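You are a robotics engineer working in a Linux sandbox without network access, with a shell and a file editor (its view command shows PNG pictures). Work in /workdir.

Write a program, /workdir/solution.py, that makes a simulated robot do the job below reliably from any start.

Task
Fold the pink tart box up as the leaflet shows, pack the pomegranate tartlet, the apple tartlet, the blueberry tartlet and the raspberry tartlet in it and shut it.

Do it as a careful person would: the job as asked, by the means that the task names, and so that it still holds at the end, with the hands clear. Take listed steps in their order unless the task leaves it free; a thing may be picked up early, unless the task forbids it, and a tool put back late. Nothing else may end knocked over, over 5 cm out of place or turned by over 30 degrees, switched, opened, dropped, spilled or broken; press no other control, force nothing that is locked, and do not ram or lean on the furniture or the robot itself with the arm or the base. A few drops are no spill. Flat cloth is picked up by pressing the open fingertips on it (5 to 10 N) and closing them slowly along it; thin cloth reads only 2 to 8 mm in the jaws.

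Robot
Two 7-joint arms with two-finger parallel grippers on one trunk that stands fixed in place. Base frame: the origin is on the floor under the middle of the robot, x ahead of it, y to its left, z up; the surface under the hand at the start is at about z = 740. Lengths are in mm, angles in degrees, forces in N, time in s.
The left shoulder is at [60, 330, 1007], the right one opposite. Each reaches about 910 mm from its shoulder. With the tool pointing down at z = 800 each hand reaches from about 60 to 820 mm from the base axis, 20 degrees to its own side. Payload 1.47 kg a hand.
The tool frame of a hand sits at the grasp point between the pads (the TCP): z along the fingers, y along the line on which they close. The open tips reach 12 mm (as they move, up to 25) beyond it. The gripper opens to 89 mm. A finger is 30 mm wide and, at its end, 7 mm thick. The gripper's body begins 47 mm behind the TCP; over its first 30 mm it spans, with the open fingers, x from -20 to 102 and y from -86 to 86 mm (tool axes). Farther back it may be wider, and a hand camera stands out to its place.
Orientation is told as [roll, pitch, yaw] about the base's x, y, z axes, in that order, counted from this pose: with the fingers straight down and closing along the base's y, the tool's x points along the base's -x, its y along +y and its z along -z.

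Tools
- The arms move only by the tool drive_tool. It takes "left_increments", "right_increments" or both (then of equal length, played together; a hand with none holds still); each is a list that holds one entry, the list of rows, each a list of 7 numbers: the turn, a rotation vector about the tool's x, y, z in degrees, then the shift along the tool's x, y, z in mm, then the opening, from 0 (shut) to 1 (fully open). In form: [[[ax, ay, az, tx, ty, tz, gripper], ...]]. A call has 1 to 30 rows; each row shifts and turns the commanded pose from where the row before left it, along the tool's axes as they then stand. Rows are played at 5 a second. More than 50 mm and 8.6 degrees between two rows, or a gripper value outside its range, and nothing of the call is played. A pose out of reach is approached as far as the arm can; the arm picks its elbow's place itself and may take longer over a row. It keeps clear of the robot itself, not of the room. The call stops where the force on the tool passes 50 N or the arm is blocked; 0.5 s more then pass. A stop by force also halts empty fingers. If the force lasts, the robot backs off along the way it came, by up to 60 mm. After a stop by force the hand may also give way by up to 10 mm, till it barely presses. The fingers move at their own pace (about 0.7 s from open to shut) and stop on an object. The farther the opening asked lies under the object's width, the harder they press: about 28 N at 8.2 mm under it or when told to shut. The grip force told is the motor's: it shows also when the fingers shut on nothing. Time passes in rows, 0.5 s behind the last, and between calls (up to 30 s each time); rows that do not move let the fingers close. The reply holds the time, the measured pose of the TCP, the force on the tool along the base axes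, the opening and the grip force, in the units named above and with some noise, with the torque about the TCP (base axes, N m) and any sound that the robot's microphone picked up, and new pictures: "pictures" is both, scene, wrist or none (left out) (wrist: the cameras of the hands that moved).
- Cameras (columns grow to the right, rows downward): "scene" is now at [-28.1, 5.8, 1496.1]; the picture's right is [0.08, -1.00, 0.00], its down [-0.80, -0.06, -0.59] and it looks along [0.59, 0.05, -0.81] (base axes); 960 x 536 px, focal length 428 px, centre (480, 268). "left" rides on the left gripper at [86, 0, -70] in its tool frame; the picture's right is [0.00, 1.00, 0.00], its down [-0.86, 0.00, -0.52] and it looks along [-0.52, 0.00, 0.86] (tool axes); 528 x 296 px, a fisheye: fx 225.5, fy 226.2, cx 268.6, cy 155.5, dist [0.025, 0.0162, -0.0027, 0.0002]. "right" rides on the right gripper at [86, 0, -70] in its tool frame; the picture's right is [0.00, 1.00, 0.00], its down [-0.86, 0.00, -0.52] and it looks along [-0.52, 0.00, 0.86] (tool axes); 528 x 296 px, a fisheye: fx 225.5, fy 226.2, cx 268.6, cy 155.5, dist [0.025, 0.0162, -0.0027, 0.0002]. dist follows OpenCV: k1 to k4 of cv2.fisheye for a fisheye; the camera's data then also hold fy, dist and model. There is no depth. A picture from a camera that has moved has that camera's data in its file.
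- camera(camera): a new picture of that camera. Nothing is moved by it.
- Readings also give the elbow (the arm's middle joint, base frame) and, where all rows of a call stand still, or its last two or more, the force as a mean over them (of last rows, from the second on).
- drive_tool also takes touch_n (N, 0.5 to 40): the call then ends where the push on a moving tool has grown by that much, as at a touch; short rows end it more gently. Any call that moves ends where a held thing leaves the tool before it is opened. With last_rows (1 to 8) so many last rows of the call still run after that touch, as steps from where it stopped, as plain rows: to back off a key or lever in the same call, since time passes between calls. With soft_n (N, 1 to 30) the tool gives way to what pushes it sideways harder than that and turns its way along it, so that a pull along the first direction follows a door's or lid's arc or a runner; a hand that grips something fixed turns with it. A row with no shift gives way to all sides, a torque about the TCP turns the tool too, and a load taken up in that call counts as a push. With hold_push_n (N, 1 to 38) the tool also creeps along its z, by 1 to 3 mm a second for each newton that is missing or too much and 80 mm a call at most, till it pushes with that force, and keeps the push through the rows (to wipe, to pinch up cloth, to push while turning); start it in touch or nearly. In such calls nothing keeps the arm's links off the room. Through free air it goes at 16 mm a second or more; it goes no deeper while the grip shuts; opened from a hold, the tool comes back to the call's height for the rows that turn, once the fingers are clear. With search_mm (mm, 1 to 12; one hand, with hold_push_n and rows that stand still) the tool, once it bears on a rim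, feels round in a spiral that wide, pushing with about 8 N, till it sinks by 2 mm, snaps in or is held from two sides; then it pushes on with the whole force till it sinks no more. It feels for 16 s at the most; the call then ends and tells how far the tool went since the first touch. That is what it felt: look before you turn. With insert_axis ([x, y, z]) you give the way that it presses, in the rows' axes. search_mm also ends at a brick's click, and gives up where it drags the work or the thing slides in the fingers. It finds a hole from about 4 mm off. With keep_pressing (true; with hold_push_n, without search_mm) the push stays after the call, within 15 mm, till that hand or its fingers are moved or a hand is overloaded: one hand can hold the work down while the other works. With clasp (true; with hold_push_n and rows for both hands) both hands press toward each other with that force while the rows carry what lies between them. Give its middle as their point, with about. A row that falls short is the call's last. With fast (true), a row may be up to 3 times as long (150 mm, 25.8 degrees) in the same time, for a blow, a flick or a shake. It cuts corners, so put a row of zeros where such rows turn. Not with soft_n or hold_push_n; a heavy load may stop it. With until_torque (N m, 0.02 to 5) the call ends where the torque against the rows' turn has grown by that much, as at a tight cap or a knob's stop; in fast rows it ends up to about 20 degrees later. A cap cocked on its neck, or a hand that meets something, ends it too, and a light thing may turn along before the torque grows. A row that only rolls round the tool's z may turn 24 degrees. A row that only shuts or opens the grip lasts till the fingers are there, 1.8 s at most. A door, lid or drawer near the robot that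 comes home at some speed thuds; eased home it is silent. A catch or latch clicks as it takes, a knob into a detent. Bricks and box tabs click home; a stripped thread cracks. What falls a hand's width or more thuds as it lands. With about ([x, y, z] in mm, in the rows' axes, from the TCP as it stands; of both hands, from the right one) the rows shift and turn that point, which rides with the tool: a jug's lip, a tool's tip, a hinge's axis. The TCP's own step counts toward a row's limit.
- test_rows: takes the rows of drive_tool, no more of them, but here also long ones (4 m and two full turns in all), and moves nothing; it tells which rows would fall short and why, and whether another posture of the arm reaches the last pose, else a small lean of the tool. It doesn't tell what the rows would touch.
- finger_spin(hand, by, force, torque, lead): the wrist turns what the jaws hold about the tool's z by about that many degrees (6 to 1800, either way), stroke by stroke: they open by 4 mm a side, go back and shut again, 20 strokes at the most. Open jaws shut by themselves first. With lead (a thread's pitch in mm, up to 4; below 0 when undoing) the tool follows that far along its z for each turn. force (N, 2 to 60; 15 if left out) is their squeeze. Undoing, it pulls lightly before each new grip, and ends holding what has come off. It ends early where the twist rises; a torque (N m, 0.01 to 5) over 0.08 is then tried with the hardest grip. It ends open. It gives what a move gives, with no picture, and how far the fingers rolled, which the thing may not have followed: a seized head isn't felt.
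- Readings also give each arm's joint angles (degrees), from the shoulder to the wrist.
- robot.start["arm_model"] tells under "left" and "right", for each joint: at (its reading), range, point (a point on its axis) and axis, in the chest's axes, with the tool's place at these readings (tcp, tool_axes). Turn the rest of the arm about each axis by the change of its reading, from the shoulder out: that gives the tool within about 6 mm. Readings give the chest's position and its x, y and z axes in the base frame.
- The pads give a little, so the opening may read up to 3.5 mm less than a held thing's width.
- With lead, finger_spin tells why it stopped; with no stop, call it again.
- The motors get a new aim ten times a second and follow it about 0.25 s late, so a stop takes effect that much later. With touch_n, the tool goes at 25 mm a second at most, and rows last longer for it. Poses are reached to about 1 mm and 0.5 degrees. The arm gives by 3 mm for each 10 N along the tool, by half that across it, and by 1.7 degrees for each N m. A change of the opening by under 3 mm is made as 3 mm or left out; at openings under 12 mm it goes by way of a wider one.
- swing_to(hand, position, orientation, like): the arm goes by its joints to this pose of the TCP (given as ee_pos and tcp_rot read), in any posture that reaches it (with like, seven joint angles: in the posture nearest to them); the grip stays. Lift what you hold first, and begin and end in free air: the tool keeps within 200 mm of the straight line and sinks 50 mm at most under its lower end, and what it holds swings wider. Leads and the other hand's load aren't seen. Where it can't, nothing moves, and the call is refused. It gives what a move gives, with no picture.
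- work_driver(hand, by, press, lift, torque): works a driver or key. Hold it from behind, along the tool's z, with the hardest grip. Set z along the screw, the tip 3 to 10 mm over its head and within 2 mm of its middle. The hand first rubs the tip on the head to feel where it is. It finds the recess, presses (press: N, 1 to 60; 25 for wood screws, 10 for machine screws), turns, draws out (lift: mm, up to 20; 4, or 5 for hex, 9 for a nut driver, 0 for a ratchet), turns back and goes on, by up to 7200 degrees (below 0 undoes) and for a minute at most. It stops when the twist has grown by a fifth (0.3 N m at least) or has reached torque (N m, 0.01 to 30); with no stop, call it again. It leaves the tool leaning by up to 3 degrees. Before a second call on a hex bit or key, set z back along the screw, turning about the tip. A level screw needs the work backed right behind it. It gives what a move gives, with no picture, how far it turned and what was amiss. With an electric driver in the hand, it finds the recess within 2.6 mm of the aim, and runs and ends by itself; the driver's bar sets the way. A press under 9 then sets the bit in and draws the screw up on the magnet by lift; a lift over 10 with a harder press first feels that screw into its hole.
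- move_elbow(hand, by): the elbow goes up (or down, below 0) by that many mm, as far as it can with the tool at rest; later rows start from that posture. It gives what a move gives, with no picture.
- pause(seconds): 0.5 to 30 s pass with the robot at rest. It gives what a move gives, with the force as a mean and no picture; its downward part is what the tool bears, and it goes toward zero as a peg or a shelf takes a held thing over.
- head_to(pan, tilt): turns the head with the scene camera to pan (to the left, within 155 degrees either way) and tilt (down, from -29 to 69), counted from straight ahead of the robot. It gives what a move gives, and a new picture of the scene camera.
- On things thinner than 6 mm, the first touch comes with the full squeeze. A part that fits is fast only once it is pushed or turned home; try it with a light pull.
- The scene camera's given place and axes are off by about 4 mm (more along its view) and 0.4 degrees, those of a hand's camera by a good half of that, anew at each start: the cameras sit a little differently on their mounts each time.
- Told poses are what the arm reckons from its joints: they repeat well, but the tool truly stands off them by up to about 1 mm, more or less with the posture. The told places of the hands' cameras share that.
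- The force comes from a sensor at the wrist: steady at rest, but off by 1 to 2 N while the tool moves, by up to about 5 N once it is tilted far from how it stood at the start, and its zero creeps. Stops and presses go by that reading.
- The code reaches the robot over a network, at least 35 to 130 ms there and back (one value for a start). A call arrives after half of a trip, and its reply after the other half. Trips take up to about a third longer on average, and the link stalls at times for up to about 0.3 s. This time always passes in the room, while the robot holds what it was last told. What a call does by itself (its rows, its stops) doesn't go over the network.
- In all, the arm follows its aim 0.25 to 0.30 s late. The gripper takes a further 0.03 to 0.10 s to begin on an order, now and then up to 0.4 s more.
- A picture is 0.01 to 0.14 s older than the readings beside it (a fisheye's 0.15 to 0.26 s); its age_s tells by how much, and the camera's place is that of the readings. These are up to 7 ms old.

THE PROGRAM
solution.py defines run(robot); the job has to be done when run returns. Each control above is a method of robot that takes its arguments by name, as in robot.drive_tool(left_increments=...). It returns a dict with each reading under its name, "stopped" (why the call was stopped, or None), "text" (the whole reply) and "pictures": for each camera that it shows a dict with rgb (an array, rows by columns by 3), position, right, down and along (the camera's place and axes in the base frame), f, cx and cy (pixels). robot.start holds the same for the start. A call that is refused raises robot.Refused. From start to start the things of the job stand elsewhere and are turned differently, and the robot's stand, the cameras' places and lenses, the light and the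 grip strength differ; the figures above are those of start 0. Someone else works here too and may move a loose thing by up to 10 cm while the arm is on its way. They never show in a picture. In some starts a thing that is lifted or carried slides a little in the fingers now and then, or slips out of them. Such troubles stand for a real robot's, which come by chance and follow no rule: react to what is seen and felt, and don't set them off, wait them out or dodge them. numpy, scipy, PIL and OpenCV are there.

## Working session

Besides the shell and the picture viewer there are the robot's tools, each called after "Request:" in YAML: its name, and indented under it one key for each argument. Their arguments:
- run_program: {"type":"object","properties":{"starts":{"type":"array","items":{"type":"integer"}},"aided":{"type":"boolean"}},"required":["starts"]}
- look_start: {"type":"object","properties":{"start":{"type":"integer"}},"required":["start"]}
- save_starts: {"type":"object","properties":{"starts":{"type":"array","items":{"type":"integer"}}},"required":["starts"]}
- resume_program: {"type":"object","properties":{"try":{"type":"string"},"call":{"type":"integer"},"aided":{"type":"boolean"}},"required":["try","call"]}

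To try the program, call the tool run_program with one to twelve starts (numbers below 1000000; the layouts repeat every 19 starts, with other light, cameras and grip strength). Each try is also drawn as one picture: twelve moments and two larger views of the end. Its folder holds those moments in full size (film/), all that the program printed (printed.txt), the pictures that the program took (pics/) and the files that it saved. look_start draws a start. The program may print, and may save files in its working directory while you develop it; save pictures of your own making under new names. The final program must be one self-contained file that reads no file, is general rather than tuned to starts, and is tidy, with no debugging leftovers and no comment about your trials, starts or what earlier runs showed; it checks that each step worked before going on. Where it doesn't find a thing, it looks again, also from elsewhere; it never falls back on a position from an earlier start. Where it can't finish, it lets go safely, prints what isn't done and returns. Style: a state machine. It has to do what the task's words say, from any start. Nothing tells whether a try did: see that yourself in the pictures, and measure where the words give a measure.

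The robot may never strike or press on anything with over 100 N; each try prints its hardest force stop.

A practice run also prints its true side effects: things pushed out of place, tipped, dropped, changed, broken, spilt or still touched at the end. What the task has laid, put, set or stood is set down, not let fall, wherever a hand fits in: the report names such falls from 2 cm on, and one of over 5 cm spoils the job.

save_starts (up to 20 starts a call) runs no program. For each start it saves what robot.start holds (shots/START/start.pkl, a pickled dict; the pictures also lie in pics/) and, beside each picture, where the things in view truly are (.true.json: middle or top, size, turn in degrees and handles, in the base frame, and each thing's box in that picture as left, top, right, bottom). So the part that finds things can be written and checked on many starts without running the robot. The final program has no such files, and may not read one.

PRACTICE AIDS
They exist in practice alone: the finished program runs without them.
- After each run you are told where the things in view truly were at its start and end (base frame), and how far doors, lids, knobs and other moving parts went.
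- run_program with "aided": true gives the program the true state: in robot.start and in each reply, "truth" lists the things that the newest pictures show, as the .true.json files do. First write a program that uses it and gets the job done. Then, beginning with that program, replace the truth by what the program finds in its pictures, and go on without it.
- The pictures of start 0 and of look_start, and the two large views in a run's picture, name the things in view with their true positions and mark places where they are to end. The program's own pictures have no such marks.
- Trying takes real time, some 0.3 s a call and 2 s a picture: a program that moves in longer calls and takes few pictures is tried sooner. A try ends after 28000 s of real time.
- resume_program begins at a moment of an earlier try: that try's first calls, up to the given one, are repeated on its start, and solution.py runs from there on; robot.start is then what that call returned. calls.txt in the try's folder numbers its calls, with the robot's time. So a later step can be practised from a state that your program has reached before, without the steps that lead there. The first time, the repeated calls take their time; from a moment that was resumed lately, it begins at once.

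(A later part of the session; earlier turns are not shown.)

View /workdir/v/a.png

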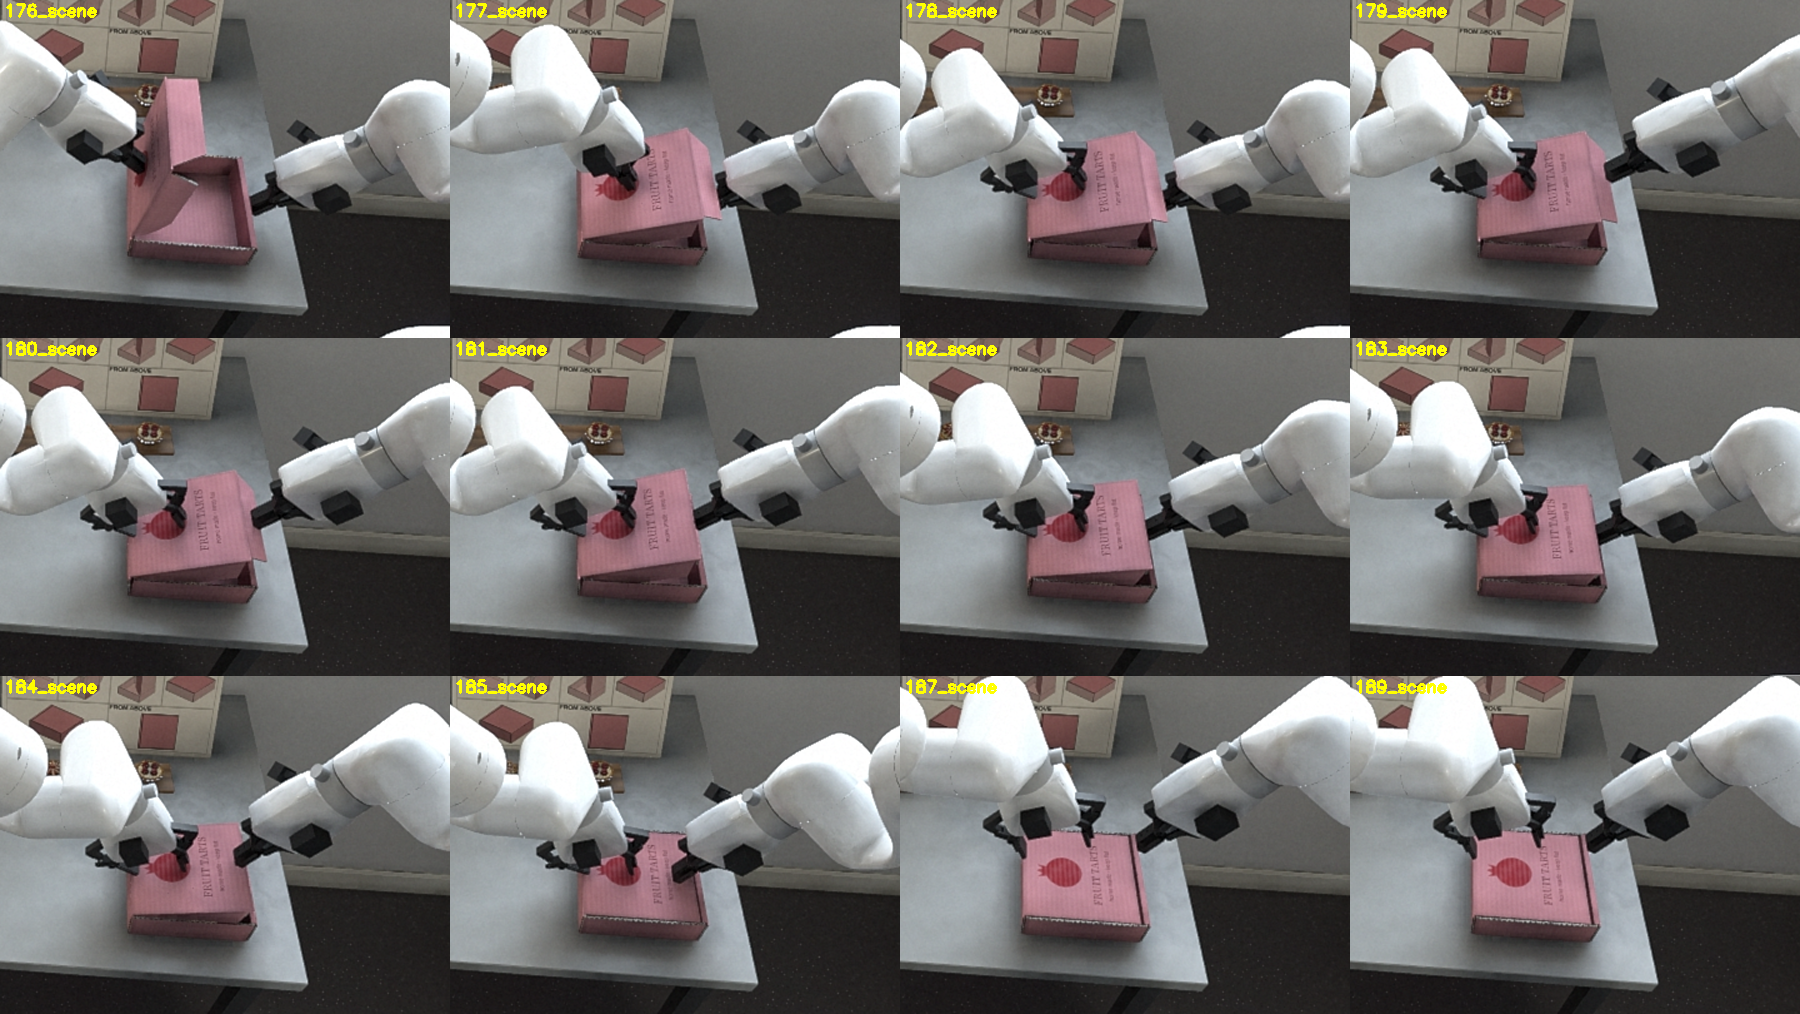

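```bash
cd /workdir; ls dev runs | head -100; cat dev/mk.sh dev/p.sh
```

```text
dev:
e1.py
e10.py
e11.py
e12.py
e13.py
e14.py
e15.py
e16.py
e2.py
e3.py
e4.py
e5.py
e6.py
e7.py
e8.py
e9.py
lib.py
mk.sh
p.sh
sheet.py
sk.py
t1.py
t2.py
t3.py
t4.py

runs:
002_start0
003_start0
004_start0
005_start0
006_start0
007_start0
008_start0
009_start0
010_start0
011_start0
012_start0
013_start0
014_start0
015_start0
016_start0
017_start0
018_start0
019_start0
020_start0
020_start1
020_start2
021_start0
022_start0
023_start0
024_start0
025_start0
#!/bin/bash
# concatenates the library and an experiment into solution.py
cd /workdir; cat dev/lib.py "$@" > solution.py; python3 -m py_compile solution.py
#!/bin/bash
cd /workdir; d=$(ls -d runs/${1}* | tail -1); echo $d; cut -c1-${2:-260} $d/log.txt
```

```bash
cd /workdir; cat dev/lib.py; cat dev/sk.py
```

```text
import numpy as np, cv2, json, pickle
from scipy.spatial.transform import Rotation as Rot, Slerp
np.set_printoptions(precision=1, suppress=True, linewidth=200)
R0 = np.diag([-1., 1., -1.])
def rpy(r=0, p=0, y=0): return Rot.from_euler('xyz', [r, p, y], degrees=True).as_matrix() @ R0
def to_rpy(R): return Rot.from_matrix(R @ R0.T).as_euler('xyz', degrees=True)
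def rot(axis, deg):
    a = np.array({'x': (1, 0, 0), 'y': (0, 1, 0), 'z': (0, 0, 1)}[axis] if isinstance(axis, str) else axis, float)
    return Rot.from_rotvec(a / np.linalg.norm(a) * np.radians(deg)).as_matrix()
def V(*a): return np.array(a, float)

class Rig:
    def __init__(s, robot):
        s.r = robot; s.last = robot.start; s.cmd = {}; s.grip = {}
        s.truth = {}
        s.note(robot.start)
        for h in ('left', 'right'):
            s.cmd[h] = s.pose(h); s.grip[h] = float(np.clip(s.last[h + '_opening'] / 88.9, 0, 1))
    def note(s, rep):
        s.last = {**s.last, **rep}
        t = rep.get('truth')
        if t:
            for x in (t['things'] if isinstance(t, dict) else t): s.truth[x['name']] = x
        return rep
    def pose(s, h): return np.array(s.last[h + '_ee_pos'], float), rpy(*s.last[h + '_tcp_rot'])
    def force(s, h): return np.array(s.last[h + '_ft_force'], float)
    def sync(s, h): s.cmd[h] = s.pose(h)
    def path(s, h, way, step=40., turn=8.):
        """way: list of (p,R,grip) -> list of (p,R,grip) rows"""
        p, R = s.cmd[h]; g = s.grip[h]; out = []
        for w in way:
            q = p if w[0] is None else np.array(w[0], float); Q = R if w[1] is None else w[1]
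            g2 = g if len(w) < 3 or w[2] is None else w[2]
            rv = Rot.from_matrix(R.T @ Q).as_rotvec()
            n = max(1, int(np.ceil(max(np.linalg.norm(q - p) / step, np.degrees(np.linalg.norm(rv)) / turn) - 1e-6)))
            for i in range(1, n + 1):
                out.append((p + (q - p) * i / n, R @ Rot.from_rotvec(rv * i / n).as_matrix(), g2))
            p, R, g = q, Q, g2
        return out
    def rows(s, h, poses):
        p, R = s.cmd[h]; rows = []
        for q, Q, g in poses:
            rows.append([*np.degrees(Rot.from_matrix(R.T @ Q).as_rotvec()), *(R.T @ (q - p)), g]); p, R = q, Q
        return [[float(v) for v in r] for r in rows]
    def play(s, paths, pictures=None, quiet=True, **kw):
        n = max(len(p) for p in paths.values())
        paths = {h: p + [p[-1]] * (n - len(p)) for h, p in paths.items()}
        for k in range(0, n, 30):
            a = {h + '_increments': [s.rows(h, p[k:k + 30])] for h, p in paths.items()}
            if pictures and k + 30 >= n: a['pictures'] = pictures
            rep = s.note(s.r.drive_tool(**a, **kw))
            for h, p in paths.items():
                q, Q, g = p[k:k + 30][-1]; s.cmd[h] = (q, Q); s.grip[h] = g
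            if not quiet:
                for h in paths: print('  ', h[0], 't=%.1f' % rep['clock'], 'at', s.pose(h)[0], to_rpy(s.pose(h)[1]), 'err', s.pose(h)[0] - s.cmd[h][0], 'F', s.force(h), 'o', rep[h + '_opening'], rep[h + '_finger_force'], rep['stopped'] or '', [l for l in rep['text'].split('\n') if 'sound' in l or 'hear' in l] or '')
            far = [l for l in rep['text'].split('\n') if 'out of reach' in l]
            if far: print('  !!', far)
            if far or rep['stopped'] or kw.get('hold_push_n') or kw.get('soft_n'):
                for h in paths: s.sync(h)
            if far or rep['stopped']: break
        return rep
    def go(s, h, p=None, R=None, g=None, step=40., turn=8., **kw):
        return s.play({h: s.path(h, [(p, R, g)], step, turn)}, **kw)
    def via(s, h, way, step=40., turn=8., **kw):
        return s.play({h: s.path(h, way, step, turn)}, **kw)
    def both(s, lw, rw, step=40., turn=8., **kw):
        return s.play({'left': s.path('left', lw, step, turn), 'right': s.path('right', rw, step, turn)}, **kw)
    def cam(s, c): return s.note(s.r.camera(camera=c))['pictures'][c]
    def angles(s, tag=''):
        print(tag, {k[14:]: t['now'] for k, t in s.truth.items() if 'now' in t and 'tart box' in k}, 'BOX', {k: s.truth['pink tart box'].get(k) for k in ('centre', 'yaw', 'tilt')})

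CAM_POS = V(86, 0, -70)
CAM_AXES = np.array([[0, 1, 0], [-.857, 0, -.516], [-.516, 0, .857]]).T
def look_pose(eye, target, down):
    a = np.array(target, float) - eye; a /= np.linalg.norm(a)
    d = np.array(down, float) - a * (a @ down); d /= np.linalg.norm(d)
    C = np.column_stack([np.cross(d, a), d, a])
    R = Rot.from_matrix(C @ CAM_AXES.T).as_matrix()
    return eye - R @ CAM_POS, R
def project(c, P):
    P = np.asarray(P, float) - c['position']
    x, y, z = P @ np.array(c['right']), P @ np.array(c['down']), P @ np.array(c['along'])
    if 'dist' not in c: return np.stack([c['cx'] + c['f'] * x / z, c['cy'] + c['f'] * y / z], -1)
    r = np.hypot(x, y) + 1e-9; t = np.arctan2(r, z); k = c['dist']
    td = t * (1 + k[0] * t**2 + k[1] * t**4 + k[2] * t**6 + k[3] * t**8)
    return np.stack([c['cx'] + c['f'] * td * x / r, c['cy'] + c['fy'] * td * y / r], -1)
def ray(c, uv):
    uv = np.asarray(uv, float)
    x = (uv[..., 0] - c['cx']) / c['f']; y = (uv[..., 1] - c['cy']) / c.get('fy', c['f']); z = np.ones_like(x)
    if 'dist' in c:
        td = np.hypot(x, y) + 1e-9; t = td.copy(); k = c['dist']
        for _ in range(12): t = td / (1 + k[0] * t**2 + k[1] * t**4 + k[2] * t**6 + k[3] * t**8)
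        x, y, z = np.sin(t) * x / td, np.sin(t) * y / td, np.cos(t)
    d = x[..., None] * np.array(c['right']) + y[..., None] * np.array(c['down']) + z[..., None] * np.array(c['along'])
    return d / np.linalg.norm(d, axis=-1, keepdims=True)
def on_plane(c, uv, z):
    d = ray(c, uv); p = np.array(c['position'])
    return p + d * ((z - p[2]) / d[..., 2])[..., None]
def load(path):
    c = json.load(open(path.replace('.png', '.json'))); c = {k: np.array(v) if isinstance(v, list) else v for k, v in c.items()}
    c['rgb'] = cv2.imread(path)[..., ::-1].copy(); return c
def ortho(c, origin, ex, ey, w, h, res=1.):
    u, v = np.meshgrid(np.arange(int(w / res)) * res, np.arange(int(h / res)) * res)
    uv = project(c, origin + u[..., None] * ex + v[..., None] * ey).astype(np.float32)
    return cv2.remap(c['rgb'], uv[..., 0], uv[..., 1], cv2.INTER_CUBIC)

class Kin:
    def __init__(s, start, h):
        m = start['arm_model'][h]; A = np.array(start['chest axes']).T; o = np.array(start['chest position'])
        s.q0 = np.array(m['at']); s.lim = np.array(m['range'])
        s.pt = np.array(m['point']) @ A.T + o; s.ax = np.array(m['axis']) @ A.T; s.ax /= np.linalg.norm(s.ax, axis=1)[:, None]
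        s.p = A @ np.array(m['tcp']) + o; s.R = Rot.from_matrix(A @ np.array(m['tool_axes']).T).as_matrix()
    def fk(s, q):
        R, t = np.eye(3), np.zeros(3); P, A = [], []
        Rs = Rot.from_rotvec(s.ax * np.radians(q - s.q0)[:, None]).as_matrix()
        for i in range(7):
            P.append(R @ s.pt[i] + t); A.append(R @ s.ax[i])
            t = t + R @ (s.pt[i] - Rs[i] @ s.pt[i]); R = R @ Rs[i]
        return R @ s.p + t, R @ s.R, np.array(P), np.array(A)
    def ik(s, p, R, q, pull=None, n=80):
        q = np.array(q, float); pull = q.copy() if pull is None else np.array(pull, float)
        for it in range(n):
            p1, R1, P, A = s.fk(q)
            e = np.r_[(p - p1) / 300, Rot.from_matrix(R @ R1.T).as_rotvec()]
            J = np.vstack([np.cross(A, p1 - P).T / 300, A.T])
            Ji = J.T @ np.linalg.inv(J @ J.T + 1e-4 * np.eye(6))
            z = np.radians(pull - q) * V(1, .3, 1, .1, .5, .1, 0) * (.3 if it < n - 15 else 0)
            d = Ji @ e + z - Ji @ (J @ z); d *= min(1, .3 / (np.abs(d).max() + 1e-9))
            q = q + np.degrees(d); q[6] = (q[6] + 180) % 360 - 180; q[:6] = np.clip(q[:6], s.lim[:6, 0], s.lim[:6, 1])
        return q, np.linalg.norm(e)

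def tipz(o): return 12 + np.sqrt(55**2 - (o / 2 - 9)**2) - 42.04
def frame(z, x):
    z = np.array(z, float) / np.linalg.norm(z); x = np.array(x, float) - z * (z @ x); x /= np.linalg.norm(x)
    return np.column_stack([x, np.cross(z, x), z])
def swing(g, h, p, R, like=None):
    k = Kin(g.r.start if 'arm_model' in g.r.start else START, h)
    az = np.degrees(np.arctan2(p[1] - k.pt[0][1], p[0] - k.pt[0][0])) * k.ax[0][2]
    q, e = k.ik(p, R, like or [az - 15, 20, 15, 110, 0, 60, 0])
    rep = g.note(g.r.swing_to(hand=h, position=[float(v) for v in p], orientation=[float(v) for v in to_rpy(R)], like=[float(v) for v in q]))
    g.sync(h); g.cmd[h] = (np.array(p, float), R)
    print('swing', h, 't=%.1f' % rep['clock'], q, round(e, 4), '->', rep[h + '_joint angles'], g.pose(h)[0], rep['stopped'])
    return rep

class Box:
    def __init__(s, x, y, yaw, z=740.): s.o = V(x, y, z); s.R = rot('z', yaw); s.yaw = yaw
    def p(s, *a): return s.o + s.R @ np.array(a if len(a) == 3 else a[0], float)
    def inv(s, p): return s.R.T @ (np.array(p) - s.o)
    def at(s, tip, R, o=0., off=(0, 0, 0)):
        """TCP pose that puts the point `off` (tool axes, from the middle of the fingertips) at tip (box frame)."""
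        Q = s.R @ R
        return s.p(tip) - Q @ (V(*off) + V(0, 0, tipz(o))), Q, o / 88.9
def true_box(g):
    T = g.truth; b = T['pink tart box']; c = V(*b['centre']); yaw = b['yaw']
    return Box(c[0], c[1], yaw)
def tool(cam, *tilts):
    """fingers down, camera toward the box direction `cam` (degrees from +X), then turns about box axes."""
    R = frame((0, 0, -1), (np.cos(np.radians(cam)), np.sin(np.radians(cam)), 0))
    for a, d in tilts: R = rot(a, d) @ R
    return R
def tip_of(g, B, h):
    p, R = g.pose(h); return B.inv(p + R[:, 2] * tipz(g.last[h + '_opening']))
def report(g, B, h, tag=''):
    print(tag, h[0], 'tip', tip_of(g, B, h), 'F', B.R.T @ g.force(h), 'o', g.last[h + '_opening'], g.last['stopped'] or '')

import builtins
_LOG = []
def print(*a, **k):
    with open('log.txt', 'a') as f: builtins.print(*a, file=f, **k)
SHORT = {'left lid wing': 'Lw', 'lid': 'lid', 'lid flap': 'flap', 'back wall': 'back', 'left back ear': 'Lbe', 'front wall': 'front', 'wall top': 'top', 'left front ear': 'Lfe', 'right lid wing': 'Rw', 'right back ear': 'Rbe', 'left side': 'L', 'right side': 'R', 'inner wall': 'inner', 'right front ear': 'Rfe'}
def _angles(s, tag=''):
    b = s.truth['pink tart box']
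    return ' '.join(f"{SHORT[k[14:]]}={t['now']:.0f}" for k, t in sorted(s.truth.items()) if 'now' in t and 'tart box' in k and abs(t['now']) > .5) + f" | {b['centre']} {b['yaw']} {b['tilt']}"
Rig.angles = _angles
def report(g, B, h, tag='', off=(0, 0, 0), ang=True):
    p, R = g.pose(h)
    print(tag, 't=%.0f' % g.last['clock'], h[0], 'tip', tip_of(g, B, h) + B.R.T @ R @ V(*off), 'F', B.R.T @ g.force(h), 'o', g.last[h + '_opening'], (g.last['stopped'] or '')[:30], g.angles() if ang else '')
def cs(a): return np.cos(np.radians(a)), np.sin(np.radians(a))

START = {'arm_model': {'left': {'at': [39.41, -14.55, -14.12, 122.01, -3.68, 72.09, -153.14], 'range': [[-175.0, 175.0], [-116.0, 118.0], [-175.0, 175.0], [-3.0, 181.0], [-175.0, 175.0], [-95.0, 178.0], [-175.0, 175.0]], 'point': [[60.0, 330.0, 0.0], [60.0, 330.0, 0.0], [3.1, 376.7, 283.6], [49.3, 355.4, 296.4], [363.6, 201.8, 265.0], [363.6, 201.8, 265.0], [431.5, 167.4, 168.1]], 'axis': [[0.0, 0.0, -1.0], [0.6349, 0.7726, 0.0], [0.1941, -0.1595, -0.9679], [0.4333, 0.8992, -0.0613], [-0.8492, 0.4301, 0.3065], [0.4517, 0.8922, -0.0003], [-0.0009, 0.0008, 1.0]], 'slides': [False, False, False, False, False, False, False], 'tcp': [431.6, 167.3, 18.3], 'tool_axes': [[-1.0, -0.0001, -0.0009], [-0.0001, 1.0, -0.0008], [0.0009, -0.0008, -1.0]]}, 'right': {'at': [80.16, -32.38, -46.63, 120.82, -23.11, 83.3, -138.77], 'range': [[-175.0, 175.0], [-116.0, 118.0], [-175.0, 175.0], [-3.0, 181.0], [-175.0, 175.0], [-95.0, 178.0], [-175.0, 175.0]], 'point': [[60.0, -330.0, 0.0], [60.0, -330.0, 0.0], [33.2, -484.6, 247.5], [76.0, -461.1, 266.8], [358.2, -254.3, 297.5], [358.2, -254.3, 297.5], [415.3, -204.3, 200.5]], 'axis': [[0.0, 0.0, 1.0], [-0.9853, 0.1709, 0.0], [-0.0915, -0.5276, 0.8446], [-0.5717, 0.7223, 0.3893], [0.7471, 0.6544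, -0.117], [-0.6589, 0.7522, -0.0007], [0.0002, -0.0007, -1.0]], 'slides': [False, False, False, False, False, False, False], 'tcp': [415.4, -204.4, 50.7], 'tool_axes': [[-1.0, 0.0002, -0.0002], [0.0002, 1.0, -0.0007], [0.0002, -0.0007, -1.0]]}}, 'chest axes': [[1.0, 0.0004, 0.0], [-0.0004, 1.0, 0.0], [0.0, 0.0, 1.0]], 'chest position': [-0.1, 0.1, 1007.2]}
def support(R, n, wx=15., wy=13.): return abs(R[:, 0] @ n) * wx + abs(R[:, 1] @ n) * wy
def peek(g, *cams):
    for c in cams: g.cam(c)

def mirror(v, s): return V(v[0] * s, v[1], v[2])
def press(g, h, B, tip, R, force=30, o=0., **kw):
    g.go(h, *B.at(V(*tip) + V(0, 0, 4), R, o))
    return g.via(h, [(None, None)] * 8, hold_push_n=force, keep_pressing=True, **kw)
def fork(B, s, a, y=-126, o=9.):
    """s=+1 far, -1 near; a fold angle"""
    R = tool(0, ('x', 90), ('z', 8 * s), ('y', -s * a)); c, n = cs(a)
    return B.at((s * (86.6 + 30 * c), y, 1.5 + 30 * n), R, o)
def arc(B, R, hinge, u0, u1, a, r):
    """shut fingers touching the outer face of a panel that has turned by a from u0 toward u1"""
    c, s = cs(a); d = c * V(*u0) + s * V(*u1); n = s * V(*u0) - c * V(*u1)
    k = np.clip(n @ R / .3, -1, 1)
    return B.at(V(*hinge) + r * d + 1.5 * n + R @ V(15 * k[0], 6.5 * k[1], 0), R)
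def lift(g, h, dz=40):
    g.via(h, [(g.cmd[h][0] + V(0, 0, dz), None), (None, None)]); g.sync(h)
SHOULDER = {'left': V(60, 330, 0), 'right': V(60, -330, 0)}
def hold(g, h, B, tip, R, force=25, o=0., **kw):
    p, Q, o = B.at(V(*tip) + V(0, 0, 3), R, o)
    g.go(h, p, Q, o)
    home = (SHOULDER[h] - p) * V(1, 1, 0); a = V(0, 0, -1) + .3 * home / np.linalg.norm(home)
    a = Q.T @ a / np.linalg.norm(a)
    return g.via(h, [(None, None)] * 8, hold_push_n=force, keep_pressing=True, insert_axis=[float(v) for v in a], **kw)
def chain(f, t):
    """inner wall's crease for a front wall at f and the two top creases at t in all"""
    a, b = cs(f), cs(f + t / 2)
    return V(0, -91.6 - 50.9 * a[0] - 6.7 * b[0], 1.5 + 50.9 * a[1] + 6.7 * b[1])
def sounds(g): return [l for l in g.last['text'].split('\n') if 'sound' in l or 'hear' in l or 'click' in l]
def squeeze(B, a, r=36., over=3.):
    """jaws across the front wall and the inner wall, the latter pointing a degrees from flat"""
    c, s = cs(a - 180); tip = V(0, -85 + r * c + 1.5 * s, 52.4 - r * s + 1.5 * c)
    lam = np.interp(a, (150, 180, 210, 270), (40, 25, 3, 0)); o = (tip[1] + 93.1) / cs(lam)[0]
    return B.at(tip + V(0, over, 0), tool(0, ('x', lam)), o, (0, -o / 2, 0))
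def pitched(B, a, y=-93.):
    """box frame tipped by a about its front bottom edge"""
    C = Box(0, 0, B.yaw); C.R = B.R @ rot('x', a); C.o = B.p(0, y, 0) - C.R @ V(0, y, 0); return C
STD = ('clock', 'left_', 'right_', 'chest', 'head', 'left joints', 'right joints', 'stops so')
def sounds(g): return [l[:200] for l in g.last['text'].split('\n') if l.strip() and not l.startswith(STD)]
def lid_box(g):
    t = g.truth['pink tart box lid']; a = t['axis']; yaw = np.degrees(np.arctan2(a[1], a[0]))
    B = Box(0, 0, yaw); B.o = V(t['pivot'][0], t['pivot'][1], 740) - B.R @ V(0, 142.7, 0); print('lid frame', B.o, round(yaw, 1), t['pivot'], t['centre']); return B
```

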